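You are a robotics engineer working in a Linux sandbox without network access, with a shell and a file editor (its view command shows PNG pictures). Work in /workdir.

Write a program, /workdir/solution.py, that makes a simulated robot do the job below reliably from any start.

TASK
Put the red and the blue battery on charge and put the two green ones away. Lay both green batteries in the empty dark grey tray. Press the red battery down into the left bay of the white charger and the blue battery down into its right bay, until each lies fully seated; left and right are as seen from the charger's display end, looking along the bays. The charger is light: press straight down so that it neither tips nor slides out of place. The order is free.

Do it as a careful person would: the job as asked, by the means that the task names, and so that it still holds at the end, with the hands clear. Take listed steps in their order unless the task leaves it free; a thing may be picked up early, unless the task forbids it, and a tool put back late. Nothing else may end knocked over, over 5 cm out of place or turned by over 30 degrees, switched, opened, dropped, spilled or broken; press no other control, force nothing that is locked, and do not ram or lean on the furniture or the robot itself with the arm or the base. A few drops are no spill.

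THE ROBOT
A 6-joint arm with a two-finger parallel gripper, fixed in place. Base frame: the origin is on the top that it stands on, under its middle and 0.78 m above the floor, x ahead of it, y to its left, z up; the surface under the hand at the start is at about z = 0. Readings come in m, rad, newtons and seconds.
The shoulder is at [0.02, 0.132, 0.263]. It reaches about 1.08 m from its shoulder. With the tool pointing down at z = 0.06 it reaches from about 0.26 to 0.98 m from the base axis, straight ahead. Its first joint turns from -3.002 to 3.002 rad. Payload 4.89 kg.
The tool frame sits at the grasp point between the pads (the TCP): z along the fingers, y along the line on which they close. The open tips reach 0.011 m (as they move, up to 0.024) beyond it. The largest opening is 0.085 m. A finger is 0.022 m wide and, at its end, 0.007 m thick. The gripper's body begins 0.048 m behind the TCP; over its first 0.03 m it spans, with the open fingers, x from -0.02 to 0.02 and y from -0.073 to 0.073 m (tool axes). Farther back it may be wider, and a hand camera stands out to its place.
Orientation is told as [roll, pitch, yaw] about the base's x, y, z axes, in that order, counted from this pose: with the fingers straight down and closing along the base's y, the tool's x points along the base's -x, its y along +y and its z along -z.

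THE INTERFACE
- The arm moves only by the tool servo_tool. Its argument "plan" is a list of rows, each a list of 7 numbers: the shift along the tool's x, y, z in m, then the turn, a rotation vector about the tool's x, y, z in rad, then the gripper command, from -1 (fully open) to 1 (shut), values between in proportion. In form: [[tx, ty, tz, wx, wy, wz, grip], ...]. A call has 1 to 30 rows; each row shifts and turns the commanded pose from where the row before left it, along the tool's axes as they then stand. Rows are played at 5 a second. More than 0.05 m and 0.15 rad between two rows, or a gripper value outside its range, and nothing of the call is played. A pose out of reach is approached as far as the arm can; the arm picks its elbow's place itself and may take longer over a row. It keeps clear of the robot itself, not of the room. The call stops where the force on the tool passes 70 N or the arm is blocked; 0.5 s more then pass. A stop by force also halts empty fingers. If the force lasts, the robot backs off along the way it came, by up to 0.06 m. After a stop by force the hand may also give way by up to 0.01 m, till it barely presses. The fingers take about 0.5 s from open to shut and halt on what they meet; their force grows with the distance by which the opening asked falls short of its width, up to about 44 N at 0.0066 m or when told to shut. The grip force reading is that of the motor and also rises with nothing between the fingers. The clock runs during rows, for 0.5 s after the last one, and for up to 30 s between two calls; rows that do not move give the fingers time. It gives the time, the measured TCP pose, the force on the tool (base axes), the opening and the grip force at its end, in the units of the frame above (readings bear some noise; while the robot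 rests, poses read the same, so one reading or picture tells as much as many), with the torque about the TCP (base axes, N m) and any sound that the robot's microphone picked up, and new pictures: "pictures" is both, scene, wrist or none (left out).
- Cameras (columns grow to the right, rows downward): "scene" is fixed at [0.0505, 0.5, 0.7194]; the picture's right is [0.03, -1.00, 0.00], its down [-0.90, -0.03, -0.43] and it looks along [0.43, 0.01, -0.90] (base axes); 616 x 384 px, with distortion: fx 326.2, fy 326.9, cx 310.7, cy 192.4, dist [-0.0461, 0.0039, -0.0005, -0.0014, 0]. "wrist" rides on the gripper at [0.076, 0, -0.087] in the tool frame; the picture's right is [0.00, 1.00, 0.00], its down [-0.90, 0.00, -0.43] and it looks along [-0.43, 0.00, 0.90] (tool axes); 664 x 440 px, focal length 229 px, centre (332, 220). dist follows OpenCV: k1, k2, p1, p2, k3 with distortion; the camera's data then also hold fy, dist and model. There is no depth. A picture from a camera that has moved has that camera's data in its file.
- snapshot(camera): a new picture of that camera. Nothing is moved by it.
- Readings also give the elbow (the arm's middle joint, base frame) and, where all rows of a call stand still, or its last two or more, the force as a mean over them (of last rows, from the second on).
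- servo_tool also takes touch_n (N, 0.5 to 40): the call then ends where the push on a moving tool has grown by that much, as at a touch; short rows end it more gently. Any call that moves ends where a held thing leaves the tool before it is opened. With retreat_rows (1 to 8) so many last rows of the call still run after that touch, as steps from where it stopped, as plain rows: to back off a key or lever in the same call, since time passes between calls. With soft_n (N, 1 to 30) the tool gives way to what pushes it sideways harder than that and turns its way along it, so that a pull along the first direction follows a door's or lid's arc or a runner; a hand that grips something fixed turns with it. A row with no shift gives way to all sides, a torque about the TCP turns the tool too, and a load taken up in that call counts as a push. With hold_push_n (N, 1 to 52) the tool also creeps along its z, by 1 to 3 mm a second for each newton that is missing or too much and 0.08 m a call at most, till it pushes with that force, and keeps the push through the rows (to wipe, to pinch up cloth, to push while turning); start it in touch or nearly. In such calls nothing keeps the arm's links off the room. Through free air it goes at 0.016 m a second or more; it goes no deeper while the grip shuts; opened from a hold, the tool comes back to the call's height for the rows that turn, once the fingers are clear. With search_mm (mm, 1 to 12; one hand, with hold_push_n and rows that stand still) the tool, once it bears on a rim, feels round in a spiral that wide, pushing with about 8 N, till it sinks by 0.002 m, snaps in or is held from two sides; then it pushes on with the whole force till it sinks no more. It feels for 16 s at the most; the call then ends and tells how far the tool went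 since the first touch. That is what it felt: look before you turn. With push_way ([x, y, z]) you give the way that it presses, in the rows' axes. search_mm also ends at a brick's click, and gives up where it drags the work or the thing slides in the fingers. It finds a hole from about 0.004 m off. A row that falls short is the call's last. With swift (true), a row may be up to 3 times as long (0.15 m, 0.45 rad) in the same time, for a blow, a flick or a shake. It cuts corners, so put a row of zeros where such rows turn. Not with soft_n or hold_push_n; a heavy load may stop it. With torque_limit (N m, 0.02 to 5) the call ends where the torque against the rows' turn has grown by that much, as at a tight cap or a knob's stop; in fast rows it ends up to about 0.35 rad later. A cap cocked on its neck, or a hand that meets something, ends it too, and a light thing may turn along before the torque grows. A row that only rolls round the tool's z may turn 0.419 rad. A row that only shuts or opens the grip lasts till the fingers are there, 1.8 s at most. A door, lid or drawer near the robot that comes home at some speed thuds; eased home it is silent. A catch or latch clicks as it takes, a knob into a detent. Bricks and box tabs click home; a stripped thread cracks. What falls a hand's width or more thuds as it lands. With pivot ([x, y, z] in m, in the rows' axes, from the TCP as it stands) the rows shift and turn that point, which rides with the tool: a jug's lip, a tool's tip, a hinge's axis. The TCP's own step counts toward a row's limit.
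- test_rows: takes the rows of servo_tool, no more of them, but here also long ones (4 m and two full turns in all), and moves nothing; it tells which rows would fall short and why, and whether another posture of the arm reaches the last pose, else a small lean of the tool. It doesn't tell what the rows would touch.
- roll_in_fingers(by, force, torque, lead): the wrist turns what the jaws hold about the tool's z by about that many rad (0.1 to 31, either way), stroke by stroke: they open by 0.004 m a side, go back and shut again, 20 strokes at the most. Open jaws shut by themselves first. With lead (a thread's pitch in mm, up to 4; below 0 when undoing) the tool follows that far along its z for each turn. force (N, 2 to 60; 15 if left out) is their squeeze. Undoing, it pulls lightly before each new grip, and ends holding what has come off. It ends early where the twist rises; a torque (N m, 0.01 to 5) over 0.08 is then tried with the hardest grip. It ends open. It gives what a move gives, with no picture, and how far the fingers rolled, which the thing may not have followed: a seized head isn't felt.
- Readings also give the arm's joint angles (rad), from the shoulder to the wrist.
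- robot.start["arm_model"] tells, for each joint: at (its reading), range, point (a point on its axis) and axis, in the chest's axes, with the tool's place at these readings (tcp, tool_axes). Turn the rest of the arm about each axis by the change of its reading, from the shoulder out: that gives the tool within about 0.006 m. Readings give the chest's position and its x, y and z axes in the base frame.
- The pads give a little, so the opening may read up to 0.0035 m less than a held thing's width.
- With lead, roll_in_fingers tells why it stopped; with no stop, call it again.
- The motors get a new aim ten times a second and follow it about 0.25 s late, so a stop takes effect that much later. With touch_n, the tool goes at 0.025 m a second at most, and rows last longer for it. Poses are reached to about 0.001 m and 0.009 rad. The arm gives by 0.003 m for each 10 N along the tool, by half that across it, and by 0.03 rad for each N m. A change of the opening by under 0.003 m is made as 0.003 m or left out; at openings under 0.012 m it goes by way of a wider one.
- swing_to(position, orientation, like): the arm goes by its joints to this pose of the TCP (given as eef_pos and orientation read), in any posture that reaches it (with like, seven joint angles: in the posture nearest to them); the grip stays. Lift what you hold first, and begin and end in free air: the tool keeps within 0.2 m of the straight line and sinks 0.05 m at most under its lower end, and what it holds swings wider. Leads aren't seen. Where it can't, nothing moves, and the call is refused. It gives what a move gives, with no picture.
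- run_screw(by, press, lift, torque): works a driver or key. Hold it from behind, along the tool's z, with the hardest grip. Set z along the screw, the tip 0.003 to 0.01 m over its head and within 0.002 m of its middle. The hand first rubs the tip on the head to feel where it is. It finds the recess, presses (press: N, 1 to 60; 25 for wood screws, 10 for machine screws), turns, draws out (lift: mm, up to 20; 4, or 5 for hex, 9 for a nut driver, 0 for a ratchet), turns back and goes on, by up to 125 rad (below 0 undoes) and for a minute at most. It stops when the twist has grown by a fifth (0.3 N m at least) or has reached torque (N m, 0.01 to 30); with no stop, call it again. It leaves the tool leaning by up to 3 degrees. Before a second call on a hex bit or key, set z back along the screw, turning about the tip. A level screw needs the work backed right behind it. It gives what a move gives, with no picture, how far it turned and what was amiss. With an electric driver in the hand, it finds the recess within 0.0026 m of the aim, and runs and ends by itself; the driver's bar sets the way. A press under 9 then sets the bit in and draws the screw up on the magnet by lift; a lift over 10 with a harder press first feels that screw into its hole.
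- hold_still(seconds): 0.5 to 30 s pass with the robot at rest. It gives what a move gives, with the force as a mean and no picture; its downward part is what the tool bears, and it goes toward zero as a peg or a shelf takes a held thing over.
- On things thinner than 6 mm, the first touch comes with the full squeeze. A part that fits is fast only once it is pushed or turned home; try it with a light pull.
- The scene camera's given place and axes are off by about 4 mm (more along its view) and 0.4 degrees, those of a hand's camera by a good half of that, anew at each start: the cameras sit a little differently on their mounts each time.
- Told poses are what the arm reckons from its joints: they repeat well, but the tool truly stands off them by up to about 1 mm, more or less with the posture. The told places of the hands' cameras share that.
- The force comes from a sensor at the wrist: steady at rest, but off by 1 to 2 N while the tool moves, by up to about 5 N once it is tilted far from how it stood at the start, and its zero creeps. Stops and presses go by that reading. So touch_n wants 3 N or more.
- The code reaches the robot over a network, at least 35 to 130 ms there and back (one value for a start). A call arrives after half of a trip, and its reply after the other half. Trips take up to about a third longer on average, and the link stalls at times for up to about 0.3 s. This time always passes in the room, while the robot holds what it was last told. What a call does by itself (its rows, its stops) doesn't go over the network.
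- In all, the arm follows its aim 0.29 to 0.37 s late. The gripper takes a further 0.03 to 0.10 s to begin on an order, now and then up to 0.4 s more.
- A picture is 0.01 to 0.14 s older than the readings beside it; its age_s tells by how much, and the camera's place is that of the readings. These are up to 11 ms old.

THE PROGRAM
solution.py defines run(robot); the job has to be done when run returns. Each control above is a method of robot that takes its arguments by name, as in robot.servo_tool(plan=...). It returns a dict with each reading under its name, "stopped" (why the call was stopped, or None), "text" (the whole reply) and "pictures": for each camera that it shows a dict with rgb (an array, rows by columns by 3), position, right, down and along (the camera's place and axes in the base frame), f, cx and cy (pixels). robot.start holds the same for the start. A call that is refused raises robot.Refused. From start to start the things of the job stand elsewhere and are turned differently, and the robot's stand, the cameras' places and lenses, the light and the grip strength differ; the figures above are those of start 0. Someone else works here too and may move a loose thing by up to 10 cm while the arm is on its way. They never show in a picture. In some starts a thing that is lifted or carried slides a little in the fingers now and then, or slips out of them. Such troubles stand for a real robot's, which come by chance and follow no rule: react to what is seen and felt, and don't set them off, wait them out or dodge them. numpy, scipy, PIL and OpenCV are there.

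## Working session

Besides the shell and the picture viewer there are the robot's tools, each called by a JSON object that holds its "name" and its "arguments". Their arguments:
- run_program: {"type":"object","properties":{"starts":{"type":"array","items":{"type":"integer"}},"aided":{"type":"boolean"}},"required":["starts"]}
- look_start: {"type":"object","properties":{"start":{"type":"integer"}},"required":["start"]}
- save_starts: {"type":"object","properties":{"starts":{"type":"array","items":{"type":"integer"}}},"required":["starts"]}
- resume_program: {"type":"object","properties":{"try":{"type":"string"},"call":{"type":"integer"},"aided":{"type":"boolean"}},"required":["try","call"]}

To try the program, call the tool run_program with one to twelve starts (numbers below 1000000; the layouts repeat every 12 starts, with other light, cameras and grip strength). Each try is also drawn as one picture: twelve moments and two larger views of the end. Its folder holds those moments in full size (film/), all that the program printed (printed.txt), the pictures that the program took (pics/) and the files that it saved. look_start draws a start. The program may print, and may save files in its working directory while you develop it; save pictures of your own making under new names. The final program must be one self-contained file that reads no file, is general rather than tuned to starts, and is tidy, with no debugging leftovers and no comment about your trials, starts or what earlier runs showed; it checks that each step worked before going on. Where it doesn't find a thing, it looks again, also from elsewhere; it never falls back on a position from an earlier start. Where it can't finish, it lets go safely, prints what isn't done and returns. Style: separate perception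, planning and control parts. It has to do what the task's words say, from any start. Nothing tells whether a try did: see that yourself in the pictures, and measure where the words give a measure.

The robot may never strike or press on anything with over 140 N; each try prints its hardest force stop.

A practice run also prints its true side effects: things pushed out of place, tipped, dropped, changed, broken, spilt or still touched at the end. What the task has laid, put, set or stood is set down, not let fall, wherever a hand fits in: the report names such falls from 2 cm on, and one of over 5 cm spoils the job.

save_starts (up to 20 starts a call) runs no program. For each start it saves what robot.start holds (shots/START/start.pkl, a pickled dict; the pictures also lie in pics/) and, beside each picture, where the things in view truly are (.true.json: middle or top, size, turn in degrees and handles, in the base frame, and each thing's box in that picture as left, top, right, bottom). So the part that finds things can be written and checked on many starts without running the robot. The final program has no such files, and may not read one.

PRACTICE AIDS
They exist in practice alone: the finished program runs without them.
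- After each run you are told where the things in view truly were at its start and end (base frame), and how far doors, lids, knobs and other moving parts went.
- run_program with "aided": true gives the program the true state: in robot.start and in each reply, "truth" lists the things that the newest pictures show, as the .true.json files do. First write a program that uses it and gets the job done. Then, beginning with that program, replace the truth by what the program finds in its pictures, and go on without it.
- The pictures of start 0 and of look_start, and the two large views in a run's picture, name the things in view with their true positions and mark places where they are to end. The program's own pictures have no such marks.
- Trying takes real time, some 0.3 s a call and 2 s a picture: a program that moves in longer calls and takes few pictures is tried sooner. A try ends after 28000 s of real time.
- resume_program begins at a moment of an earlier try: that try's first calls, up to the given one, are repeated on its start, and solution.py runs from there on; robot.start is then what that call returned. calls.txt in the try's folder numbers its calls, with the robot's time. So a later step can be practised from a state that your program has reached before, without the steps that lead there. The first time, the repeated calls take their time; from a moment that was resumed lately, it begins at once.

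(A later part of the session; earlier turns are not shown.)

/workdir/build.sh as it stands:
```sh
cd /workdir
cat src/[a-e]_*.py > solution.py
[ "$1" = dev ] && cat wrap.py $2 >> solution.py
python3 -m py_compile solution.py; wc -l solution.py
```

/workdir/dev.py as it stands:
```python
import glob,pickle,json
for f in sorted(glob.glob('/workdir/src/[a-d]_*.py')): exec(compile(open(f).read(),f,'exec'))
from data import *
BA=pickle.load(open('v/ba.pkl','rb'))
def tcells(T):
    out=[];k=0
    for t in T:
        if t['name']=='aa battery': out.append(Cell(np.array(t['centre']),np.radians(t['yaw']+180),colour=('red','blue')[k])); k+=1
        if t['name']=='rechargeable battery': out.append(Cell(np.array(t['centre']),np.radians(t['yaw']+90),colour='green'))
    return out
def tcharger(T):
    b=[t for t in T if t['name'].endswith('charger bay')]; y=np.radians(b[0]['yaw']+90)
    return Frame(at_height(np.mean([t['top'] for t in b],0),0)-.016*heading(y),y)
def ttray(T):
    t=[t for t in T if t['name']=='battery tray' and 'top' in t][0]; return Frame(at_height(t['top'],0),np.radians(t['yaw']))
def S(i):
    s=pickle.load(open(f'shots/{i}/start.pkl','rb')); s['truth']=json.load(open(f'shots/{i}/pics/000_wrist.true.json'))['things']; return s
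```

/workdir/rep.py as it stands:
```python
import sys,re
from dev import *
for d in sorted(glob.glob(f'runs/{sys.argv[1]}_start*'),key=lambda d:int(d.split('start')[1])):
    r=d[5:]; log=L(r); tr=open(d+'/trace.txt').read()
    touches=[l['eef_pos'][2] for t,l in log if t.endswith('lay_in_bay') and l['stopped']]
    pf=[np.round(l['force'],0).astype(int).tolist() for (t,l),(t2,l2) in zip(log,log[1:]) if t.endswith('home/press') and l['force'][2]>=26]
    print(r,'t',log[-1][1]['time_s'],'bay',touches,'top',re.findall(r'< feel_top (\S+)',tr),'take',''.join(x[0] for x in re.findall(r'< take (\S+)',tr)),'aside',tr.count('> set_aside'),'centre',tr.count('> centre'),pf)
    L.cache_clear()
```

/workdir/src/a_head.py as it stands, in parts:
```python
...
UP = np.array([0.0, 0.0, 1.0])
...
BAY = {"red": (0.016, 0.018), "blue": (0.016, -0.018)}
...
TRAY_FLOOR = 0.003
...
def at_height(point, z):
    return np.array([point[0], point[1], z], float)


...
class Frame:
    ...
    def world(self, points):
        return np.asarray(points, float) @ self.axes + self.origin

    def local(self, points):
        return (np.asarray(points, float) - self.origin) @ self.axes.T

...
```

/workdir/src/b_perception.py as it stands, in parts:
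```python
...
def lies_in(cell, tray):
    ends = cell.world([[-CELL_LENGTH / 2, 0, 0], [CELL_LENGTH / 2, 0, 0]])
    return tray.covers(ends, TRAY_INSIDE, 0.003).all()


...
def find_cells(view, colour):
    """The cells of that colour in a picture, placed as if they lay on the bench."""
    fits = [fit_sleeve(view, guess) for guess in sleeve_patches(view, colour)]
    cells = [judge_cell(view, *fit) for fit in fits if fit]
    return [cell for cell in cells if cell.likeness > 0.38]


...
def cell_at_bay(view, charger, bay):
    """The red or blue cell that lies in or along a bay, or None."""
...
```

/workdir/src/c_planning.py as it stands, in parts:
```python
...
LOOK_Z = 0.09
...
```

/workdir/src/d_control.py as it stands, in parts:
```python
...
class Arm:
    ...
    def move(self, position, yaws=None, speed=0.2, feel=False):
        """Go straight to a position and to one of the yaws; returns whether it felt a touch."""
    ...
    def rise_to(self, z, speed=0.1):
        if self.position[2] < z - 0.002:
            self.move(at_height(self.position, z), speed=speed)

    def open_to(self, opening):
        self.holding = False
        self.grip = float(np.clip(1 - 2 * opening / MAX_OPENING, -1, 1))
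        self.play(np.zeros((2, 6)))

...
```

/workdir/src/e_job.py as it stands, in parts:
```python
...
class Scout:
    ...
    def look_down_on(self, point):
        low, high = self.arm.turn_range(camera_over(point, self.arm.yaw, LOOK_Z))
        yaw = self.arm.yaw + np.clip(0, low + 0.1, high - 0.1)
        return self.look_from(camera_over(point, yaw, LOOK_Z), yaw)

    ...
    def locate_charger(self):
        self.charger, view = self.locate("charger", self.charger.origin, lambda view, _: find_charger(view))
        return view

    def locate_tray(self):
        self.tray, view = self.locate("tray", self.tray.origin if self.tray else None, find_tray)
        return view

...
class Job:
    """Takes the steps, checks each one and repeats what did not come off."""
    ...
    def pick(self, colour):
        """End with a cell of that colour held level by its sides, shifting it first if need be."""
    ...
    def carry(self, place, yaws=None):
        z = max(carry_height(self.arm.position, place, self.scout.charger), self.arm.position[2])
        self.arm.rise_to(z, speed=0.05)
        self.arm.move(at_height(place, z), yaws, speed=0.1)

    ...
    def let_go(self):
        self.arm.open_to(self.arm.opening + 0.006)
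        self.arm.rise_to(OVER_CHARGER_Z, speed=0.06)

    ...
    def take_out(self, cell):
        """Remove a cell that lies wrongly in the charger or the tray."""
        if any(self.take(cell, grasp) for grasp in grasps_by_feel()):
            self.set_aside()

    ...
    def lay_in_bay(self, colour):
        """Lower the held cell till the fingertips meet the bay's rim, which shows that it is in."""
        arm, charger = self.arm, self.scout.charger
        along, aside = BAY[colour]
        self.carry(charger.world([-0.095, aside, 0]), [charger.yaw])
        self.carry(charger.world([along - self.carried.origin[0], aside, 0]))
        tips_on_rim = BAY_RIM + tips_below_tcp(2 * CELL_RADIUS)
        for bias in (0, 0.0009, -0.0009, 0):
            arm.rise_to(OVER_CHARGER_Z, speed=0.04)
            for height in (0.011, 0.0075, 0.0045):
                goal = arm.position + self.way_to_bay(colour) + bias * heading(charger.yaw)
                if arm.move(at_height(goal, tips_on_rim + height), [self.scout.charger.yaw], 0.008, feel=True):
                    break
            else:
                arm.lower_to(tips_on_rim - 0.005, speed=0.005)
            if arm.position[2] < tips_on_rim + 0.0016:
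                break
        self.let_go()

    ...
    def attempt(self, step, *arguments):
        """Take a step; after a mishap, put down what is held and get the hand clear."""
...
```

{"name": "run_program", "arguments": {"starts": [0,2,5,7,8,9,10,11], "aided": true}}

```text
start 0: the program ran to its end; ended at 312 s after 215 calls; force stops 0; side effects: none; picture: runs/015_start0/film.png
truly, at the start (base frame, m): rechargeable battery middle [-0.001, 0.833, 0.007], turned -30.0 degrees; battery tray top [0.185, 0.85, 0.003], turned -90.0 degrees; rechargeable battery middle [0.018, 0.667, 0.007], turned -105.0 degrees; aa battery middle [0.143, 0.729, 0.007], turned 160.0 degrees; left charger bay top [0.286, 0.748, 0.02], turned -90.0 degrees; aa battery middle [0.166, 0.629, 0.007], turned -40.0 degrees; right charger bay top [0.286, 0.712, 0.02], turned -90.0 degrees; copy key middle [0.35, 0.193, 0.036], slid to -0.0 (shut 0.0, open 0.002); back-up dock middle [0.375, 0.215, 0.017], turned -101.0 degrees; test key middle [0.201, 0.19, 0.043], slid to -0.0 (shut 0.0, open 0.002); cable tester middle [0.222, 0.195, 0.02], turned -77.0 degrees; cassette lid middle [0.255, 0.38, 0.052], turned to 0.0 degrees (shut 0.0, open 95.0); tape forward key middle [0.169, 0.335, 0.053], slid to -0.0 (shut 0.0, open 0.003); cassette recorder middle [0.27, 0.38, 0.025], turned -90.0 degrees; dock lead middle [0.466, 0.197, 0.007]; tape stop key middle [0.169, 0.365, 0.053], slid to -0.0 (shut 0.0, open 0.003)
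truly, at the end (base frame, m): rechargeable battery middle [0.186, 0.876, 0.01], turned -91.0 degrees; battery tray top [0.185, 0.851, 0.003], turned -90.0 degrees; rechargeable battery middle [0.186, 0.827, 0.01], turned -91.0 degrees; aa battery middle [0.287, 0.747, 0.027], turned -180.0 degrees; left charger bay top [0.286, 0.748, 0.02], turned -90.0 degrees; aa battery middle [0.286, 0.713, 0.027], turned -180.0 degrees; right charger bay top [0.286, 0.712, 0.02], turned -90.0 degrees; battery tray middle [0.185, 0.851, 0.007], turned -90.0 degrees; studio mains switch middle [0.376, 0.91, 0.03], turned to 14.0 degrees (shut -14.0, open 14.0); battery charger middle [0.27, 0.73, 0.014], turned -90.0 degrees; charger lead middle [0.375, 0.922, 0.003]; drums cassette middle [0.242, 0.585, 0.005], turned -99.0 degrees; demo cassette middle [0.155, 0.54, 0.005], turned -77.0 degrees; choir cassette middle [0.325, 0.518, 0.005], turned -69.0 degrees; red memory stick middle [0.433, 0.501, 0.004], turned -82.0 degrees; tape rewind key middle [0.169, 0.425, 0.053], slid to -0.0 (shut 0.0, open 0.003)
truly, parts that move: copy key slides from 0 (shut) to 2 (open) mm: -0 at the start, -0 to -0 on the way, -0 at the end; test key slides from 0 (shut) to 2 (open) mm: -0 at the start, -0 to -0 on the way, -0 at the end; cassette lid turns from 0 (shut) to 95 (open) degrees: 0 at the start, 0 to 0 on the way, 0 at the end; tape forward key slides from 0 (shut) to 3 (open) mm: -0 at the start, -0 to -0 on the way, -0 at the end; tape stop key slides from 0 (shut) to 3 (open) mm: -0 at the start, -0 to -0 on the way, -0 at the end; tape rewind key slides from 0 (shut) to 3 (open) mm: -0 at the start, -0 to -0 on the way, -0 at the end; tape play key slides from 0 (shut) to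 3 (open) mm: -0 at the start, -0 to -0 on the way, -0 at the end; studio mains switch turns from -14 (shut) to 14 (open) degrees: 14 at the start, 14 to 14 on the way, 14 at the end
Done: the red battery pressed into the left bay.
Done: the blue battery pressed into the right bay.
Done: both green batteries laid in the tray.

start 2: the program ran to its end; ended at 305 s after 214 calls; force stops 0; side effects: none; picture: runs/015_start2/film.png
truly, at the start (base frame, m): rechargeable battery middle [0.511, 0.639, 0.007], turned 25.0 degrees; battery tray top [0.732, 0.47, 0.003], turned -135.0 degrees; rechargeable battery middle [0.474, 0.494, 0.007], turned -141.0 degrees; aa battery middle [0.597, 0.423, 0.007], turned -162.0 degrees; left charger bay top [0.731, 0.327, 0.02], turned -135.0 degrees; aa battery middle [0.512, 0.363, 0.007], turned 161.0 degrees; right charger bay top [0.706, 0.301, 0.02], turned -135.0 degrees; tape rewind key middle [0.42, 0.181, 0.053], slid to -0.0 (shut 0.0, open 0.003); demo cassette middle [0.491, 0.272, 0.005], turned -122.0 degrees; tape play key middle [0.399, 0.16, 0.053], slid to -0.0 (shut 0.0, open 0.003); tape stop key middle [0.378, 0.139, 0.053], slid to -0.0 (shut 0.0, open 0.003); drums cassette middle [0.585, 0.243, 0.005], turned -144.0 degrees; tape forward key middle [0.356, 0.117, 0.053], slid to -0.0 (shut 0.0, open 0.003); cassette lid middle [0.449, 0.088, 0.052], turned to 0.0 degrees (shut 0.0, open 95.0); battery charger middle [0.707, 0.325, 0.014], turned -135.0 degrees; cassette recorder middle [0.46, 0.078, 0.025], turned -135.0 degrees
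truly, at the end (base frame, m): rechargeable battery middle [0.749, 0.486, 0.01], turned 45.0 degrees; battery tray top [0.733, 0.471, 0.003], turned -135.0 degrees; rechargeable battery middle [0.723, 0.461, 0.01], turned -135.0 degrees; aa battery middle [0.732, 0.328, 0.027], turned 135.0 degrees; left charger bay top [0.731, 0.327, 0.02], turned -135.0 degrees; aa battery middle [0.706, 0.302, 0.027], turned 135.0 degrees; right charger bay top [0.706, 0.301, 0.02], turned -135.0 degrees; battery tray middle [0.733, 0.471, 0.007], turned -135.0 degrees; battery charger middle [0.707, 0.325, 0.014], turned -135.0 degrees; studio mains switch middle [0.909, 0.378, 0.03], turned to 14.0 degrees (shut -14.0, open 14.0); charger lead middle [0.917, 0.387, 0.003]; drums cassette middle [0.585, 0.243, 0.005], turned -144.0 degrees; demo cassette middle [0.491, 0.272, 0.005], turned -122.0 degrees; choir cassette middle [0.596, 0.136, 0.005], turned -114.0 degrees; tape rewind key middle [0.42, 0.181, 0.053], slid to -0.0 (shut 0.0, open 0.003); top pedestal drawer middle [0.61, 0.422, -0.277], slid to 0.0 (shut 0.0, open 0.455)
truly, parts that move: tape rewind key slides from 0 (shut) to 3 (open) mm: -0 at the start, -0 to -0 on the way, -0 at the end; tape play key slides from 0 (shut) to 3 (open) mm: -0 at the start, -0 to -0 on the way, -0 at the end; tape stop key slides from 0 (shut) to 3 (open) mm: -0 at the start, -0 to -0 on the way, -0 at the end; tape forward key slides from 0 (shut) to 3 (open) mm: -0 at the start, -0 to -0 on the way, -0 at the end; cassette lid turns from 0 (shut) to 95 (open) degrees: 0 at the start, 0 to 0 on the way, 0 at the end; studio mains switch turns from -14 (shut) to 14 (open) degrees: 14 at the start, 14 to 14 on the way, 14 at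 the end; top pedestal drawer slides from 0 (shut) to 455 (open) mm: 0 at the start, 0 to 0 on the way, 0 at the end
Done: the red battery pressed into the left bay.
Done: the blue battery pressed into the right bay.
Done: both green batteries laid in the tray.

start 5: the program ran to its end; ended at 308 s after 214 calls; force stops 0; side effects: none; picture: runs/015_start5/film.png
truly, at the start (base frame, m): rechargeable battery middle [0.011, 0.837, 0.007], turned 1.0 degrees; battery tray top [0.185, 0.85, 0.003], turned -90.0 degrees; rechargeable battery middle [0.02, 0.7, 0.007], turned -90.0 degrees; aa battery middle [0.155, 0.759, 0.007], turned 80.0 degrees; left charger bay top [0.286, 0.748, 0.02], turned -90.0 degrees; aa battery middle [0.153, 0.681, 0.007], turned -14.0 degrees; right charger bay top [0.286, 0.712, 0.02], turned -90.0 degrees; tape rewind key middle [0.169, 0.425, 0.053], slid to -0.0 (shut 0.0, open 0.003); tape play key middle [0.169, 0.395, 0.053], slid to -0.0 (shut 0.0, open 0.003); tape stop key middle [0.169, 0.365, 0.053], slid to -0.0 (shut 0.0, open 0.003); cassette lid middle [0.255, 0.38, 0.052], turned to 0.0 degrees (shut 0.0, open 95.0); tape forward key middle [0.169, 0.335, 0.053], slid to -0.0 (shut 0.0, open 0.003); cassette recorder middle [0.27, 0.38, 0.025], turned -90.0 degrees; demo cassette middle [0.155, 0.54, 0.005], turned -77.0 degrees; choir cassette middle [0.325, 0.518, 0.005], turned -69.0 degrees; drums cassette middle [0.242, 0.585, 0.005], turned -99.0 degrees
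truly, at the end (base frame, m): rechargeable battery middle [0.188, 0.873, 0.01], turned 89.0 degrees; battery tray top [0.185, 0.851, 0.003], turned -90.0 degrees; rechargeable battery middle [0.187, 0.825, 0.01], turned -91.0 degrees; aa battery middle [0.286, 0.75, 0.027], turned -180.0 degrees; left charger bay top [0.286, 0.748, 0.02], turned -90.0 degrees; aa battery middle [0.286, 0.711, 0.027], turned 180.0 degrees; right charger bay top [0.286, 0.712, 0.02], turned -90.0 degrees; battery tray middle [0.185, 0.851, 0.007], turned -90.0 degrees; battery charger middle [0.27, 0.73, 0.014], turned -90.0 degrees; studio mains switch middle [0.376, 0.91, 0.03], turned to 14.0 degrees (shut -14.0, open 14.0); charger lead middle [0.375, 0.922, 0.003]; drums cassette middle [0.242, 0.585, 0.005], turned -99.0 degrees; demo cassette middle [0.155, 0.54, 0.005], turned -77.0 degrees; tape rewind key middle [0.169, 0.425, 0.053], slid to -0.0 (shut 0.0, open 0.003)
truly, parts that move: tape rewind key slides from 0 (shut) to 3 (open) mm: -0 at the start, -0 to -0 on the way, -0 at the end; tape play key slides from 0 (shut) to 3 (open) mm: -0 at the start, -0 to -0 on the way, -0 at the end; tape stop key slides from 0 (shut) to 3 (open) mm: -0 at the start, -0 to -0 on the way, -0 at the end; cassette lid turns from 0 (shut) to 95 (open) degrees: 0 at the start, 0 to 0 on the way, 0 at the end; tape forward key slides from 0 (shut) to 3 (open) mm: -0 at the start, -0 to -0 on the way, -0 at the end; studio mains switch turns from -14 (shut) to 14 (open) degrees: 14 at the start, 14 to 14 on the way, 14 at the end
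Done: the red battery pressed into the left bay.
Done: the blue battery pressed into the right bay.
Done: both green batteries laid in the tray.

start 7: the program ran to its end; ended at 318 s after 215 calls; force stops 0; side effects: none; picture: runs/015_start7/film.png
truly, at the start (base frame, m): rechargeable battery middle [0.079, 0.78, 0.007], turned 118.0 degrees; battery tray top [0.185, 0.85, 0.003], turned -90.0 degrees; rechargeable battery middle [0.018, 0.689, 0.007], turned 56.0 degrees; aa battery middle [0.159, 0.734, 0.007], turned -93.0 degrees; left charger bay top [0.286, 0.748, 0.02], turned -90.0 degrees; aa battery middle [0.135, 0.623, 0.007], turned -37.0 degrees; right charger bay top [0.286, 0.712, 0.02], turned -90.0 degrees; tape rewind key middle [0.169, 0.425, 0.053], slid to -0.0 (shut 0.0, open 0.003); tape play key middle [0.169, 0.395, 0.053], slid to -0.0 (shut 0.0, open 0.003); tape stop key middle [0.169, 0.365, 0.053], slid to -0.0 (shut 0.0, open 0.003); cassette lid middle [0.255, 0.38, 0.052], turned to 0.0 degrees (shut 0.0, open 95.0); tape forward key middle [0.169, 0.335, 0.053], slid to -0.0 (shut 0.0, open 0.003); cassette recorder middle [0.27, 0.38, 0.025], turned -90.0 degrees; demo cassette middle [0.155, 0.54, 0.005], turned -77.0 degrees; choir cassette middle [0.325, 0.518, 0.005], turned -69.0 degrees; drums cassette middle [0.242, 0.585, 0.005], turned -99.0 degrees
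truly, at the end (base frame, m): rechargeable battery middle [0.187, 0.831, 0.01], turned 89.0 degrees; battery tray top [0.186, 0.849, 0.003], turned -90.0 degrees; rechargeable battery middle [0.187, 0.867, 0.01], turned 89.0 degrees; aa battery middle [0.287, 0.747, 0.027], turned -180.0 degrees; left charger bay top [0.286, 0.749, 0.02], turned -90.0 degrees; aa battery middle [0.285, 0.713, 0.027], turned -179.0 degrees; right charger bay top [0.286, 0.713, 0.02], turned -90.0 degrees; battery tray middle [0.186, 0.849, 0.007], turned -90.0 degrees; studio mains switch middle [0.376, 0.91, 0.03], turned to 14.0 degrees (shut -14.0, open 14.0); battery charger middle [0.27, 0.731, 0.014], turned -90.0 degrees; charger lead middle [0.375, 0.922, 0.003]; drums cassette middle [0.242, 0.585, 0.005], turned -99.0 degrees; demo cassette middle [0.155, 0.54, 0.005], turned -77.0 degrees; choir cassette middle [0.325, 0.518, 0.005], turned -69.0 degrees; red memory stick middle [0.433, 0.501, 0.004], turned -82.0 degrees; tape rewind key middle [0.169, 0.425, 0.053], slid to -0.0 (shut 0.0, open 0.003)
truly, parts that move: tape rewind key slides from 0 (shut) to 3 (open) mm: -0 at the start, -0 to -0 on the way, -0 at the end; tape play key slides from 0 (shut) to 3 (open) mm: -0 at the start, -0 to -0 on the way, -0 at the end; tape stop key slides from 0 (shut) to 3 (open) mm: -0 at the start, -0 to -0 on the way, -0 at the end; cassette lid turns from 0 (shut) to 95 (open) degrees: 0 at the start, 0 to 0 on the way, 0 at the end; tape forward key slides from 0 (shut) to 3 (open) mm: -0 at the start, -0 to -0 on the way, -0 at the end; studio mains switch turns from -14 (shut) to 14 (open) degrees: 14 at the start, 14 to 14 on the way, 14 at the end
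Done: the red battery pressed into the left bay.
Done: the blue battery pressed into the right bay.
Done: both green batteries laid in the tray.

start 8: the program ran to its end; ended at 321 s after 230 calls; force stops 0; side effects: none; picture: runs/015_start8/film.png
truly, at the start (base frame, m): rechargeable battery middle [0.023, 0.785, 0.007], turned 174.0 degrees; battery tray top [0.185, 0.8, 0.003], turned -90.0 degrees; rechargeable battery middle [0.017, 0.657, 0.007], turned -63.0 degrees; aa battery middle [0.134, 0.705, 0.007], turned 128.0 degrees; left charger bay top [0.286, 0.698, 0.02], turned -90.0 degrees; aa battery middle [0.136, 0.627, 0.007], turned 129.0 degrees; right charger bay top [0.286, 0.662, 0.02], turned -90.0 degrees; cassette lid middle [0.255, 0.33, 0.052], turned to 0.0 degrees (shut 0.0, open 95.0); tape rewind key middle [0.169, 0.375, 0.053], slid to -0.0 (shut 0.0, open 0.003); tape play key middle [0.169, 0.345, 0.053], slid to -0.0 (shut 0.0, open 0.003); tape stop key middle [0.169, 0.315, 0.053], slid to -0.0 (shut 0.0, open 0.003); cassette recorder middle [0.27, 0.33, 0.025], turned -90.0 degrees; tape forward key middle [0.169, 0.285, 0.053], slid to -0.0 (shut 0.0, open 0.003); choir cassette middle [0.325, 0.468, 0.005], turned -69.0 degrees; demo cassette middle [0.155, 0.49, 0.005], turned -77.0 degrees; drums cassette middle [0.242, 0.535, 0.005], turned -99.0 degrees
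truly, at the end (base frame, m): rechargeable battery middle [0.187, 0.822, 0.01], turned 89.0 degrees; battery tray top [0.185, 0.799, 0.003], turned -90.0 degrees; rechargeable battery middle [0.185, 0.781, 0.01], turned 89.0 degrees; aa battery middle [0.285, 0.699, 0.027], turned -180.0 degrees; left charger bay top [0.286, 0.698, 0.02], turned -90.0 degrees; aa battery middle [0.286, 0.661, 0.027], turned -180.0 degrees; right charger bay top [0.286, 0.662, 0.02], turned -90.0 degrees; battery tray middle [0.185, 0.799, 0.007], turned -90.0 degrees; studio mains switch middle [0.376, 0.86, 0.03], turned to 14.0 degrees (shut -14.0, open 14.0); battery charger middle [0.27, 0.68, 0.014], turned -90.0 degrees; charger lead middle [0.375, 0.872, 0.003]; drums cassette middle [0.242, 0.535, 0.005], turned -99.0 degrees; demo cassette middle [0.155, 0.49, 0.005], turned -77.0 degrees; choir cassette middle [0.325, 0.468, 0.005], turned -69.0 degrees; red memory stick middle [0.433, 0.451, 0.004], turned -82.0 degrees; tape rewind key middle [0.169, 0.375, 0.053], slid to -0.0 (shut 0.0, open 0.003)
truly, parts that move: cassette lid turns from 0 (shut) to 95 (open) degrees: 0 at the start, 0 to 0 on the way, 0 at the end; tape rewind key slides from 0 (shut) to 3 (open) mm: -0 at the start, -0 to -0 on the way, -0 at the end; tape play key slides from 0 (shut) to 3 (open) mm: -0 at the start, -0 to -0 on the way, -0 at the end; tape stop key slides from 0 (shut) to 3 (open) mm: -0 at the start, -0 to -0 on the way, -0 at the end; tape forward key slides from 0 (shut) to 3 (open) mm: -0 at the start, -0 to -0 on the way, -0 at the end; studio mains switch turns from -14 (shut) to 14 (open) degrees: 14 at the start, 14 to 14 on the way, 14 at the end
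Done: the red battery pressed into the left bay.
Done: the blue battery pressed into the right bay.
Done: both green batteries laid in the tray.

start 9: the program ran to its end; ended at 316 s after 213 calls; force stops 0; side effects: none; picture: runs/015_start9/film.png
truly, at the start (base frame, m): rechargeable battery middle [0.513, 0.589, 0.007], turned -178.0 degrees; battery tray top [0.732, 0.47, 0.003], turned -135.0 degrees; rechargeable battery middle [0.445, 0.536, 0.007], turned 114.0 degrees; aa battery middle [0.614, 0.465, 0.007], turned 176.0 degrees; left charger bay top [0.731, 0.327, 0.02], turned -135.0 degrees; aa battery middle [0.558, 0.399, 0.007], turned -174.0 degrees; right charger bay top [0.706, 0.301, 0.02], turned -135.0 degrees; tape rewind key middle [0.42, 0.181, 0.053], slid to -0.0 (shut 0.0, open 0.003); tape play key middle [0.399, 0.16, 0.053], slid to -0.0 (shut 0.0, open 0.003); tape stop key middle [0.378, 0.139, 0.053], slid to -0.0 (shut 0.0, open 0.003); cassette lid middle [0.449, 0.088, 0.052], turned to 0.0 degrees (shut 0.0, open 95.0); tape forward key middle [0.356, 0.117, 0.053], slid to -0.0 (shut 0.0, open 0.003); cassette recorder middle [0.46, 0.078, 0.025], turned -135.0 degrees; demo cassette middle [0.491, 0.272, 0.005], turned -122.0 degrees; drums cassette middle [0.585, 0.243, 0.005], turned -144.0 degrees; choir cassette middle [0.596, 0.136, 0.005], turned -114.0 degrees
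truly, at the end (base frame, m): rechargeable battery middle [0.746, 0.483, 0.01], turned -135.0 degrees; battery tray top [0.732, 0.47, 0.003], turned -135.0 degrees; rechargeable battery middle [0.717, 0.453, 0.01], turned 45.0 degrees; aa battery middle [0.731, 0.326, 0.027], turned 135.0 degrees; left charger bay top [0.732, 0.327, 0.02], turned -135.0 degrees; aa battery middle [0.705, 0.301, 0.027], turned 135.0 degrees; right charger bay top [0.707, 0.302, 0.02], turned -135.0 degrees; battery tray middle [0.732, 0.47, 0.007], turned -135.0 degrees; battery charger middle [0.708, 0.326, 0.014], turned -135.0 degrees; charger lead middle [0.917, 0.387, 0.003]; drums cassette middle [0.585, 0.243, 0.005], turned -144.0 degrees; demo cassette middle [0.491, 0.272, 0.005], turned -122.0 degrees; choir cassette middle [0.596, 0.136, 0.005], turned -114.0 degrees; tape rewind key middle [0.42, 0.181, 0.053], slid to -0.0 (shut 0.0, open 0.003)
truly, parts that move: tape rewind key slides from 0 (shut) to 3 (open) mm: -0 at the start, -0 to -0 on the way, -0 at the end; tape play key slides from 0 (shut) to 3 (open) mm: -0 at the start, -0 to -0 on the way, -0 at the end; tape stop key slides from 0 (shut) to 3 (open) mm: -0 at the start, -0 to -0 on the way, -0 at the end; cassette lid turns from 0 (shut) to 95 (open) degrees: 0 at the start, 0 to 0 on the way, 0 at the end; tape forward key slides from 0 (shut) to 3 (open) mm: -0 at the start, -0 to -0 on the way, -0 at the end; studio mains switch turns from -14 (shut) to 14 (open) degrees: 14 at the start, 14 to 14 on the way, 14 at the end
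Done: the red battery pressed into the left bay.
Done: the blue battery pressed into the right bay.
Done: both green batteries laid in the tray.

start 10: the program ran to its end; ended at 302 s after 217 calls; force stops 0; side effects: none; picture: runs/015_start10/film.png
truly, at the start (base frame, m): rechargeable battery middle [0.552, 0.617, 0.007], turned -5.0 degrees; battery tray top [0.767, 0.506, 0.003], turned -135.0 degrees; rechargeable battery middle [0.481, 0.574, 0.007], turned -12.0 degrees; aa battery middle [0.643, 0.458, 0.007], turned -178.0 degrees; left charger bay top [0.767, 0.362, 0.02], turned -135.0 degrees; aa battery middle [0.581, 0.388, 0.007], turned 146.0 degrees; right charger bay top [0.741, 0.337, 0.02], turned -135.0 degrees; cassette lid middle [0.485, 0.124, 0.052], turned to 0.0 degrees (shut 0.0, open 95.0); tape stop key middle [0.413, 0.174, 0.053], slid to -0.0 (shut 0.0, open 0.003); tape play key middle [0.434, 0.195, 0.053], slid to -0.0 (shut 0.0, open 0.003); tape forward key middle [0.392, 0.153, 0.053], slid to -0.0 (shut 0.0, open 0.003); tape rewind key middle [0.455, 0.216, 0.053], slid to -0.0 (shut 0.0, open 0.003); cassette recorder middle [0.495, 0.113, 0.025], turned -135.0 degrees; test key middle [0.312, 0.028, 0.043], slid to -0.0 (shut 0.0, open 0.002); cable tester middle [0.33, 0.016, 0.02], turned -122.0 degrees; orange memory stick middle [0.298, 0.108, 0.004], turned -173.0 degrees
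truly, at the end (base frame, m): rechargeable battery middle [0.752, 0.486, 0.01], turned 45.0 degrees; battery tray top [0.768, 0.506, 0.003], turned -135.0 degrees; rechargeable battery middle [0.784, 0.521, 0.01], turned 45.0 degrees; aa battery middle [0.767, 0.362, 0.027], turned 135.0 degrees; left charger bay top [0.767, 0.362, 0.02], turned -135.0 degrees; aa battery middle [0.741, 0.335, 0.027], turned 135.0 degrees; right charger bay top [0.741, 0.337, 0.02], turned -135.0 degrees; battery tray middle [0.768, 0.506, 0.007], turned -135.0 degrees; studio mains switch middle [0.945, 0.413, 0.03], turned to 14.0 degrees (shut -14.0, open 14.0); battery charger middle [0.743, 0.361, 0.014], turned -135.0 degrees; charger lead middle [0.952, 0.422, 0.003]; drums cassette middle [0.62, 0.278, 0.005], turned -144.0 degrees; demo cassette middle [0.527, 0.308, 0.005], turned -122.0 degrees; choir cassette middle [0.631, 0.172, 0.005], turned -114.0 degrees; red memory stick middle [0.696, 0.083, 0.004], turned -127.0 degrees; tape rewind key middle [0.455, 0.216, 0.053], slid to -0.0 (shut 0.0, open 0.003)
truly, parts that move: cassette lid turns from 0 (shut) to 95 (open) degrees: 0 at the start, 0 to 0 on the way, 0 at the end; tape stop key slides from 0 (shut) to 3 (open) mm: -0 at the start, -0 to -0 on the way, -0 at the end; tape play key slides from 0 (shut) to 3 (open) mm: -0 at the start, -0 to -0 on the way, -0 at the end; tape forward key slides from 0 (shut) to 3 (open) mm: -0 at the start, -0 to -0 on the way, -0 at the end; tape rewind key slides from 0 (shut) to 3 (open) mm: -0 at the start, -0 to -0 on the way, -0 at the end; test key slides from 0 (shut) to 2 (open) mm: -0 at the start, -0 to -0 on the way, -0 at the end; studio mains switch turns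 from -14 (shut) to 14 (open) degrees: 14 at the start, 14 to 14 on the way, 14 at the end; top pedestal drawer slides from 0 (shut) to 455 (open) mm: 0 at the start, 0 to 0 on the way, 0 at the end
Done: the red battery pressed into the left bay.
Done: the blue battery pressed into the right bay.
Done: both green batteries laid in the tray.

start 11: the program ran to its end; ended at 311 s after 216 calls; force stops 0; side effects: none; picture: runs/015_start11/film.png
truly, at the start (base frame, m): rechargeable battery middle [0.014, 0.819, 0.007], turned 159.0 degrees; battery tray top [0.185, 0.85, 0.003], turned -90.0 degrees; rechargeable battery middle [0.02, 0.7, 0.007], turned -90.0 degrees; aa battery middle [0.138, 0.757, 0.007], turned -120.0 degrees; left charger bay top [0.286, 0.748, 0.02], turned -90.0 degrees; aa battery middle [0.13, 0.636, 0.007], turned 53.0 degrees; right charger bay top [0.286, 0.712, 0.02], turned -90.0 degrees; demo cassette middle [0.155, 0.54, 0.005], turned -77.0 degrees; tape rewind key middle [0.169, 0.425, 0.053], slid to -0.0 (shut 0.0, open 0.003); tape play key middle [0.169, 0.395, 0.053], slid to -0.0 (shut 0.0, open 0.003); tape stop key middle [0.169, 0.365, 0.053], slid to -0.0 (shut 0.0, open 0.003)
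truly, at the end (base frame, m): rechargeable battery middle [0.187, 0.87, 0.01], turned 89.0 degrees; battery tray top [0.185, 0.851, 0.003], turned -90.0 degrees; rechargeable battery middle [0.185, 0.826, 0.01], turned -91.0 degrees; aa battery middle [0.285, 0.75, 0.027], turned -180.0 degrees; left charger bay top [0.286, 0.748, 0.02], turned -90.0 degrees; aa battery middle [0.285, 0.711, 0.027], turned -180.0 degrees; right charger bay top [0.286, 0.712, 0.02], turned -90.0 degrees; battery tray middle [0.185, 0.851, 0.007], turned -90.0 degrees; studio mains switch middle [0.376, 0.91, 0.03], turned to 14.0 degrees (shut -14.0, open 14.0); battery charger middle [0.27, 0.73, 0.014], turned -90.0 degrees; charger lead middle [0.375, 0.922, 0.003]; drums cassette middle [0.242, 0.585, 0.005], turned -99.0 degrees; demo cassette middle [0.155, 0.54, 0.005], turned -77.0 degrees; choir cassette middle [0.325, 0.518, 0.005], turned -69.0 degrees; red memory stick middle [0.433, 0.501, 0.004], turned -82.0 degrees; tape rewind key middle [0.169, 0.425, 0.053], slid to -0.0 (shut 0.0, open 0.003)
truly, parts that move: tape rewind key slides from 0 (shut) to 3 (open) mm: -0 at the start, -0 to -0 on the way, -0 at the end; tape play key slides from 0 (shut) to 3 (open) mm: -0 at the start, -0 to -0 on the way, -0 at the end; tape stop key slides from 0 (shut) to 3 (open) mm: -0 at the start, -0 to -0 on the way, -0 at the end; studio mains switch turns from -14 (shut) to 14 (open) degrees: 14 at the start, 14 to 14 on the way, 14 at the end; cassette lid turns from 0 (shut) to 95 (open) degrees: 0 at the start, 0 to 0 on the way, 0 at the end; tape forward key slides from 0 (shut) to 3 (open) mm: -0 at the start, -0 to -0 on the way, -0 at the end
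Done: the red battery pressed into the left bay.
Done: the blue battery pressed into the right bay.
Done: both green batteries laid in the tray.
```

```bash
cd /workdir && python3 rep.py 015
```

```text
015_start0 t 312.4 bay [0.0524, 0.0522] top ['-0.0004', '-0.0003', '-0.0011', '-0.0010'] take TTTT aside 0 centre 0 [[-1, -2, 26], [-2, -3, 28]]
015_start2 t 304.6 bay [0.0535, 0.0537] top ['0.0009', '0.0010', '0.0006', '0.0009'] take TTTT aside 0 centre 0 [[0, -1, 28], [-1, -1, 28]]
015_start5 t 307.7 bay [0.0523, 0.0525] top ['-0.0003', '-0.0003', '-0.0008', '-0.0007'] take TTTT aside 0 centre 0 [[-1, -1, 27], [-1, -1, 27]]
015_start7 t 317.6 bay [0.0523, 0.0523] top ['-0.0006', '-0.0005', '-0.0010', '-0.0009'] take TTTT aside 0 centre 0 [[2, -1, 27], [0, -2, 28]]
015_start8 t 320.5 bay [0.0524, 0.0523] top ['-0.0005', '-0.0003', '-0.0010', '-0.0008'] take TTFTT aside 0 centre 0 [[-1, 2, 27], [-3, -6, 26]]
015_start9 t 315.5 bay [0.0523, 0.0525] top ['-0.0003', '-0.0004', '-0.0009', '-0.0009'] take TTTT aside 0 centre 0 [[-2, 1, 28], [-3, 1, 27]]
015_start10 t 301.5 bay [0.0518, 0.0521] top ['-0.0011', '-0.0010', '-0.0015', '-0.0014'] take TTTT aside 0 centre 0 [[-1, 1, 29], [-5, -1, 28]]
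015_start11 t 310.5 bay [0.052, 0.052] top ['-0.0008', '-0.0008', '-0.0013', '-0.0012'] take TTTT aside 0 centre 0 [[-2, -3, 27], [-2, -3, 28]]
```

View /workdir/runs/015_start8/film.png

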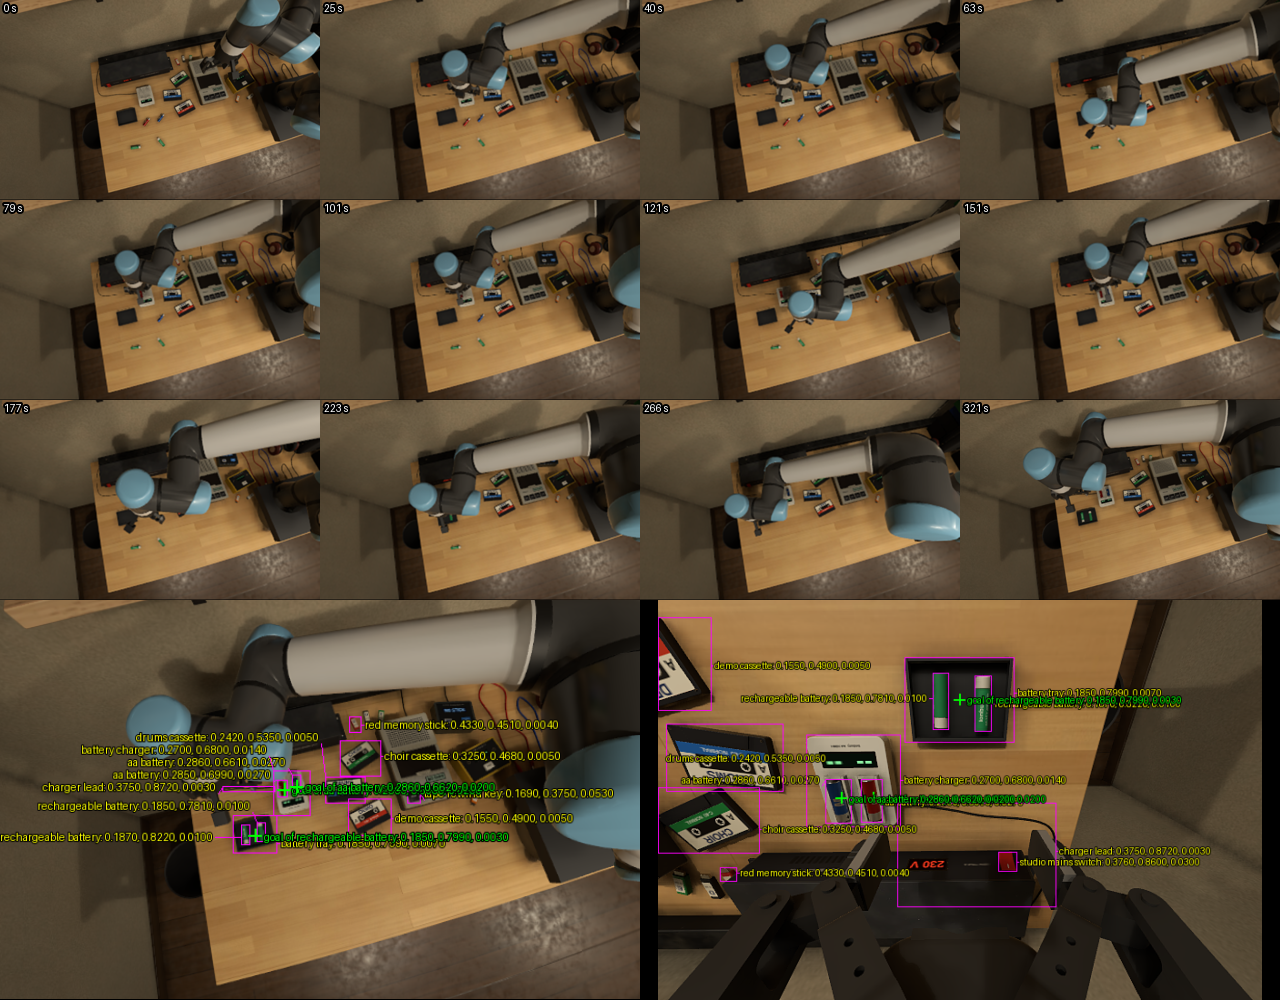

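```bash
cd /workdir && sed -i 's/tips_on_rim + 0.0016:/tips_on_rim + 0.0019:/' src/e_job.py; grep -B14 -A22 "slipped" runs/014_start3/trace.txt | cut -c1-190 | head -70; echo; grep -B22 -A16 "< take False" runs/015_start8/trace.txt | cut -c1-190; cat data.py
```

```text
   #202 t290 [0.6432, 0.4669, 0.189] [-0.005, 0.005, 0.494] F [0.0, 0.1, 0.0] op 0.0848 PIC 
   #203 t291 [0.6432, 0.467, 0.189] [-0.005, 0.005, 0.494] F [-0.3, 0.2, 0.1] op 0.0848  
   #204 t293 [0.7093, 0.6305, 0.0884] [-0.005, 0.007, 0.492] F [0.1, 0.1, 0.4] op 0.0848  
   #205 t294 [0.7096, 0.6302, 0.0886] [-0.003, 0.005, 0.492] F [-0.3, 0.1, 0.0] op 0.0848 PIC 
   #206 t295 [0.7096, 0.6302, 0.0886] [-0.004, 0.005, 0.494] F [-0.4, -0.1, 0.1] op 0.0848 PIC 
  < locate_cell (green([0.6509 0.603  0.0073] -66 L1.00), view)
  > take (green([0.6509 0.603  0.0073] -66 L1.00), Grasp(offset=array([0., 0., 0.]), by_ends=False, opening=0.0285, merit=0.00428))
   #207 t298 [0.651, 0.6033, 0.0903] [0.007, 0.003, 1.988] F [0.5, 0.1, 0.0] op 0.0848  
   #208 t299 [0.651, 0.6032, 0.0902] [0.007, 0.003, 1.988] F [0.5, -0.1, -0.1] op 0.0293  
   #209 t301 [0.6513, 0.6032, 0.0569] [0.007, 0.003, 1.988] F [0.0, 0.1, 0.5] op 0.0293  
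   #210 t302 [0.6513, 0.6032, 0.0572] [0.007, 0.003, 1.988] F [-0.1, 0.3, 0.2] op 0.0293 PIC 
   #211 t304 [0.6493, 0.603, 0.0257] [0.007, 0.003, 1.988] F [-0.1, 0.2, 0.5] op 0.0293  
   #212 t306 [0.6493, 0.6031, 0.0257] [0.007, 0.003, 1.986] F [-0.1, 0.2, 0.2] op 0.014  
   #213 t307 [0.6493, 0.603, 0.0458] [0.007, 0.003, 1.986] F [0.0, 0.0, -0.3] op 0.0  stopped in row 3: the held thing left the tool; th
   ! take Mishap('the battery slipped out of the fingers')
  ! pick Mishap('the battery slipped out of the fingers')
 ! put_away Mishap('the battery slipped out of the fingers')
> let_go ()
 #214 t308 [0.6493, 0.6029, 0.0457] [0.007, 0.003, 1.986] F [0.2, -0.1, -0.1] op 0.006  
 #215 t310 [0.6491, 0.6031, 0.0687] [0.007, 0.003, 1.986] F [0.2, -0.1, 0.0] op 0.006  
> charge (red)
 > locate_charger ()
  #216 t311 [0.6493, 0.6032, 0.0898] [0.007, 0.003, 1.986] F [-0.4, -0.4, -0.2] op 0.006  
  #217 t312 [0.6496, 0.6035, 0.0901] [0.007, 0.003, 1.986] F [0.0, 0.2, 0.0] op 0.0853  
  #218 t314 [0.7118, 0.4293, 0.0911] [0.005, 0.002, 1.988] F [0.0, 0.5, 0.1] op 0.0853  
  #219 t315 [0.7115, 0.4295, 0.0907] [0.007, 0.005, 1.986] F [0.2, 0.4, 0.2] op 0.0853 PIC 
  #220 t316 [0.7115, 0.4295, 0.0908] [0.007, 0.004, 1.986] F [-0.2, 0.3, 0.2] op 0.0853 PIC 
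 < locate_charger view
< charge True
> charge (blue)
 > locate_charger ()
  #221 t317 [0.7115, 0.4295, 0.0908] [0.007, 0.004, 1.986] F [0.1, 0.4, 0.0] op 0.0853  
  #222 t318 [0.7125, 0.4304, 0.0896] [0.007, 0.004, 1.986] F [-0.4, -0.2, 0.4] op 0.0853  
  #223 t319 [0.7125, 0.4304, 0.0898] [0.005, 0.003, 1.986] F [-0.4, -0.1, 0.5] op 0.0853 PIC 
  #224 t320 [0.7125, 0.4304, 0.0897] [0.007, 0.004, 1.986] F [0.0, 0.2, 0.4] op 0.0853 PIC 
 < locate_charger view
< charge True
> put_away ()
 > locate_tray ()

  #122 t168 [0.1475, 0.6748, 0.19] [0.003, 0.005, -0.853] F [0.2, 0.3, 0.4] op 0.085  
  #123 t168 [0.1476, 0.6747, 0.1899] [0.002, 0.005, -0.852] F [0.5, 0.2, 0.0] op 0.085 PIC 
  #124 t170 [0.1476, 0.6747, 0.1899] [0.002, 0.005, -0.852] F [0.3, 0.2, 0.2] op 0.085  
  #125 t171 [0.2359, 0.7439, 0.0901] [-0.002, 0.005, -0.852] F [-0.4, -0.4, 0.4] op 0.085  
  #126 t172 [0.2357, 0.7438, 0.0903] [0.002, 0.005, -0.852] F [-0.4, -0.6, 0.5] op 0.085 PIC 
  #127 t173 [0.2357, 0.7438, 0.0903] [0.002, 0.005, -0.852] F [-0.2, -0.6, 0.6] op 0.085 PIC 
 < locate_tray view
 > pick (green)
  > locate_cell (green)
   #128 t175 [0.2357, 0.7438, 0.0903] [0.002, 0.005, -0.852] F [-0.6, -0.5, 0.4] op 0.085  
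   #129 t176 [0.148, 0.6758, 0.19] [0.002, 0.005, -0.852] F [0.3, -0.1, 0.4] op 0.085  
   #130 t177 [0.1476, 0.676, 0.1897] [0.0, 0.002, -0.852] F [0.6, 0.4, -0.5] op 0.085 PIC 
   #131 t178 [0.1476, 0.676, 0.1897] [0.0, 0.002, -0.852] F [0.6, 0.3, -0.4] op 0.085  
   #132 t180 [0.0687, 0.5994, 0.09] [0.002, 0.002, -0.852] F [0.5, 0.3, -0.2] op 0.085  
   #133 t181 [0.0687, 0.5995, 0.09] [0.0, 0.002, -0.852] F [0.8, 0.4, -0.1] op 0.085 PIC 
   #134 t182 [0.0687, 0.5995, 0.09] [0.0, 0.002, -0.852] F [0.6, 0.2, -0.2] op 0.085 PIC 
  < locate_cell (green([0.0184 0.6571 0.0073] 27 L1.00), view)
  > take (green([0.0184 0.6571 0.0073] 27 L1.00), Grasp(offset=array([0., 0., 0.]), by_ends=False, opening=0.0285, merit=0.00428))
   #135 t184 [0.0178, 0.6574, 0.0899] [0.002, -0.002, 0.468] F [0.2, -0.4, -0.7] op 0.085  
   #136 t186 [0.0177, 0.6571, 0.0898] [0.0, -0.002, 0.468] F [0.0, -0.1, -0.4] op 0.0285  
   #137 t188 [0.0184, 0.6574, 0.0582] [0.0, -0.002, 0.468] F [-0.3, 0.3, 0.4] op 0.0285  
   #138 t189 [0.0184, 0.6574, 0.0583] [0.0, -0.002, 0.468] F [-0.3, 0.3, 0.6] op 0.0285 PIC 
  < take False
  > locate_cell (green)
   #139 t190 [0.0186, 0.6575, 0.0888] [0.002, -0.002, 0.468] F [-0.2, 0.0, 0.3] op 0.0285  
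   #140 t192 [0.0186, 0.6574, 0.0897] [0.0, -0.002, 0.468] F [0.0, 0.0, -0.3] op 0.0846  
   #141 t193 [0.0866, 0.6915, 0.0896] [0.0, 0.002, 0.468] F [0.8, 0.3, 0.3] op 0.0846  
   #142 t194 [0.0865, 0.6914, 0.0897] [0.0, -0.002, 0.468] F [0.7, 0.5, 0.2] op 0.0846 PIC 
   #143 t195 [0.0864, 0.6914, 0.0897] [0.0, -0.002, 0.468] F [0.5, 0.5, 0.1] op 0.0846  
   #144 t196 [0.075, 0.7621, 0.0896] [-0.004, 0.0, 0.468] F [0.0, -0.1, 0.1] op 0.0846  
   #145 t197 [0.0753, 0.762, 0.0897] [0.0, -0.002, 0.468] F [0.1, -0.2, 0.2] op 0.0846 PIC 
  < locate_cell (green([0.0078 0.7275 0.0073] 43 L1.00), view)
  > take (green([0.0078 0.7275 0.0073] 43 L1.00), Grasp(offset=array([0., 0., 0.]), by_ends=False, opening=0.0285, merit=0.00428))
   #146 t198 [0.0072, 0.7275, 0.0902] [0.0, -0.002, 0.747] F [0.5, -0.2, -0.7] op 0.0846  
   #147 t200 [0.0071, 0.7273, 0.09] [-0.004, 0.002, 0.749] F [0.6, -0.1, -0.8] op 0.0285  
   #148 t202 [0.0083, 0.7276, 0.0575] [-0.004, 0.002, 0.749] F [0.9, -0.2, 0.1] op 0.0285  
   #149 t203 [0.0083, 0.7276, 0.0575] [-0.004, 0.002, 0.749] F [0.7, -0.1, 0.0] op 0.0285 PIC 
   #150 t205 [0.008, 0.7275, 0.0256] [-0.004, 0.002, 0.749] F [-0.4, -0.2, 0.2] op 0.0285  
   #151 t206 [0.008, 0.7275, 0.0256] [-0.004, 0.002, 0.749] F [-0.6, 0.1, 0.5] op 0.014  
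import pickle,numpy as np,cv2,functools
@functools.lru_cache(None)
def L(r): return pickle.load(open(f'runs/{r}/log.pkl','rb'))
def shots(r,tags): return [l for t,l in L(r) if t in tags and 'wrist' in l.get('pictures',{})]
def grid(ims,cols,out,sc=1):
    ims=[cv2.resize(i,None,fx=sc,fy=sc,interpolation=cv2.INTER_CUBIC) if sc!=1 else i for i in ims]
    H=max(i.shape[0] for i in ims);W=max(i.shape[1] for i in ims)
    ims=[cv2.copyMakeBorder(i,0,H-i.shape[0],0,W-i.shape[1],0) for i in ims]
    while len(ims)%cols: ims.append(ims[0]*0)
    cv2.imwrite(out,np.vstack([np.hstack(ims[j:j+cols]) for j in range(0,len(ims),cols)])[:,:,::-1])
```

```bash
cd /workdir && cat > mkscen.py <<'EOF'
import sys,pickle,json
from dev import S
import numpy as np
keys={tuple(np.round(S(i)['pictures']['scene']['position'],4).tolist())+(round(S(i)['pictures']['scene']['f'],1),):i for i in range(40)}
open('extra.py','w').write('\nKEYS=%r\n'%keys+open('scen.py').read())
EOF
cat > scen.py <<'EOF'
def _truth(job):
    T=job.arm.reply.get('truth') or []
    if isinstance(T,dict): T=T['things']
    return T
def _state(job,frame):
    out=[]
    for t in _truth(job):
        if t['name'].endswith(' battery'):
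            p=frame.local(t['centre'])*1000
            y=t['yaw']+(180 if t['name'][0]=='a' else 90)-np.degrees(frame.yaw)
            if np.hypot(*p[:2])<110: out.append('%s(%.0f,%.0f,%.0f;%.0f)'%(t['name'][0],*p,(y+180)%360-180))
    return ' '.join(out)
def _save(job,name,view):
    cv2.imwrite(name+'.jpg',view.rgb[:,:,::-1])
def _get(job,colour):
    for _ in range(3):
        try:
            if colour in BAY:
                v=job.scout.locate_charger(); c=cell_at_bay(v,job.scout.charger,colour)
                if c: job.take_out(c)
            else:
                v=job.scout.locate_tray()
                cs=[c for c in find_cells(v,'green') if lies_in(c,job.scout.tray)]
                if len(cs)>1: job.take_out(replace(cs[0],origin=cs[0].origin+TRAY_FLOOR*UP))
            job.finished.discard(colour)
            job.pick(colour); return
        except Mishap as m: print('  setup:',m); job.let_go()
def _drop(job,colour,frame,x,y,turn,z):
    _get(job,colour)
    job.carry(frame.world([x,y,0]),[frame.yaw+np.radians(turn)])
    job.arm.move(at_height(frame.world([x,y,0]),z),speed=.02,feel=True)
    job.let_go(); job.scout.last_place[colour]=job.arm.position
def _push(job,frame,a,b,z,turn=0):
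    arm=job.arm; arm.rise_to(LOOK_Z); arm.move(frame.world([*a,LOOK_Z]),[frame.yaw+np.radians(turn),frame.yaw+np.radians(turn)+np.pi]); arm.open_to(0)
    arm.move(frame.world([*a,z+.024]),speed=.025,feel=True); arm.move(frame.world([*b,z+.024]),speed=.015,feel=True); arm.rise_to(LOOK_Z)
def C(x,y,turn,z,push=None):
    def f(job):
        _drop(job,'red',job.scout.charger,x,y,turn,z)
        if push: _push(job,job.scout.charger,*push)
        return 'red'
    f.__name__='C%s'%((x,y,turn,z),); return f
def G(x,y,turn,z,push=None,colour='green'):
    def f(job):
        job.scout.locate_tray(); _drop(job,colour,job.scout.tray,x,y,turn,z)
        if push: _push(job,job.scout.tray,*push)
        return colour
    f.__name__='G%s'%((x,y,turn,z,colour),); return f
def _run(job):
    p=job.arm.robot.start['pictures']['scene']
    n=KEYS[tuple(np.round(p['position'],4).tolist())+(round(p['f'],1),)]
    job.attempt(job.prepare)
    for k,sc in enumerate(SCEN[n]):
        try: colour=sc(job)
        except Mishap as m: print(k,'setup failed',m); job.let_go(); continue
        fr=job.scout.charger if sc.__name__[0]=='C' else job.scout.tray
        _save(job,'s%d_a'%k,job.scout.look_down_on(fr.origin)); before=_state(job,fr); t0=job.arm.reply['time_s']
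        step=(job.charge,colour) if colour in BAY else (job.put_away,)
        for r in range(5):
            ok=job.attempt(*step)
            if ok: break
        _save(job,'s%d_b'%k,job.scout.look_down_on(fr.origin))
        print(k,sc.__name__,before,'=>',ok,r,'t%.0f-%.0f'%(t0,job.arm.reply['time_s']),_state(job,fr))
        if not ok: break
Job.run=_run
SCEN={
 0:[C(.020,.018,0,.057),C(.012,.018,0,.057),C(.016,-.018,0,.057),C(.016,.018,180,.057)],
 1:[C(-.03,.018,0,.068),C(-.01,.018,0,.068),C(-.055,.018,0,.068),C(.003,.018,0,.068)],
 2:[C(.016,0,90,.06),C(.016,0,0,.06),C(-.08,0,90,.028,((-.105,0),(-.0715,0),.003,90))],
 5:[G(.05,0,90,.056),G(0,.037,90,.056),G(.02,0,0,.056)],
}
EOF
python3 mkscen.py && sh build.sh dev extra.py
```

```text
1237 solution.py
```

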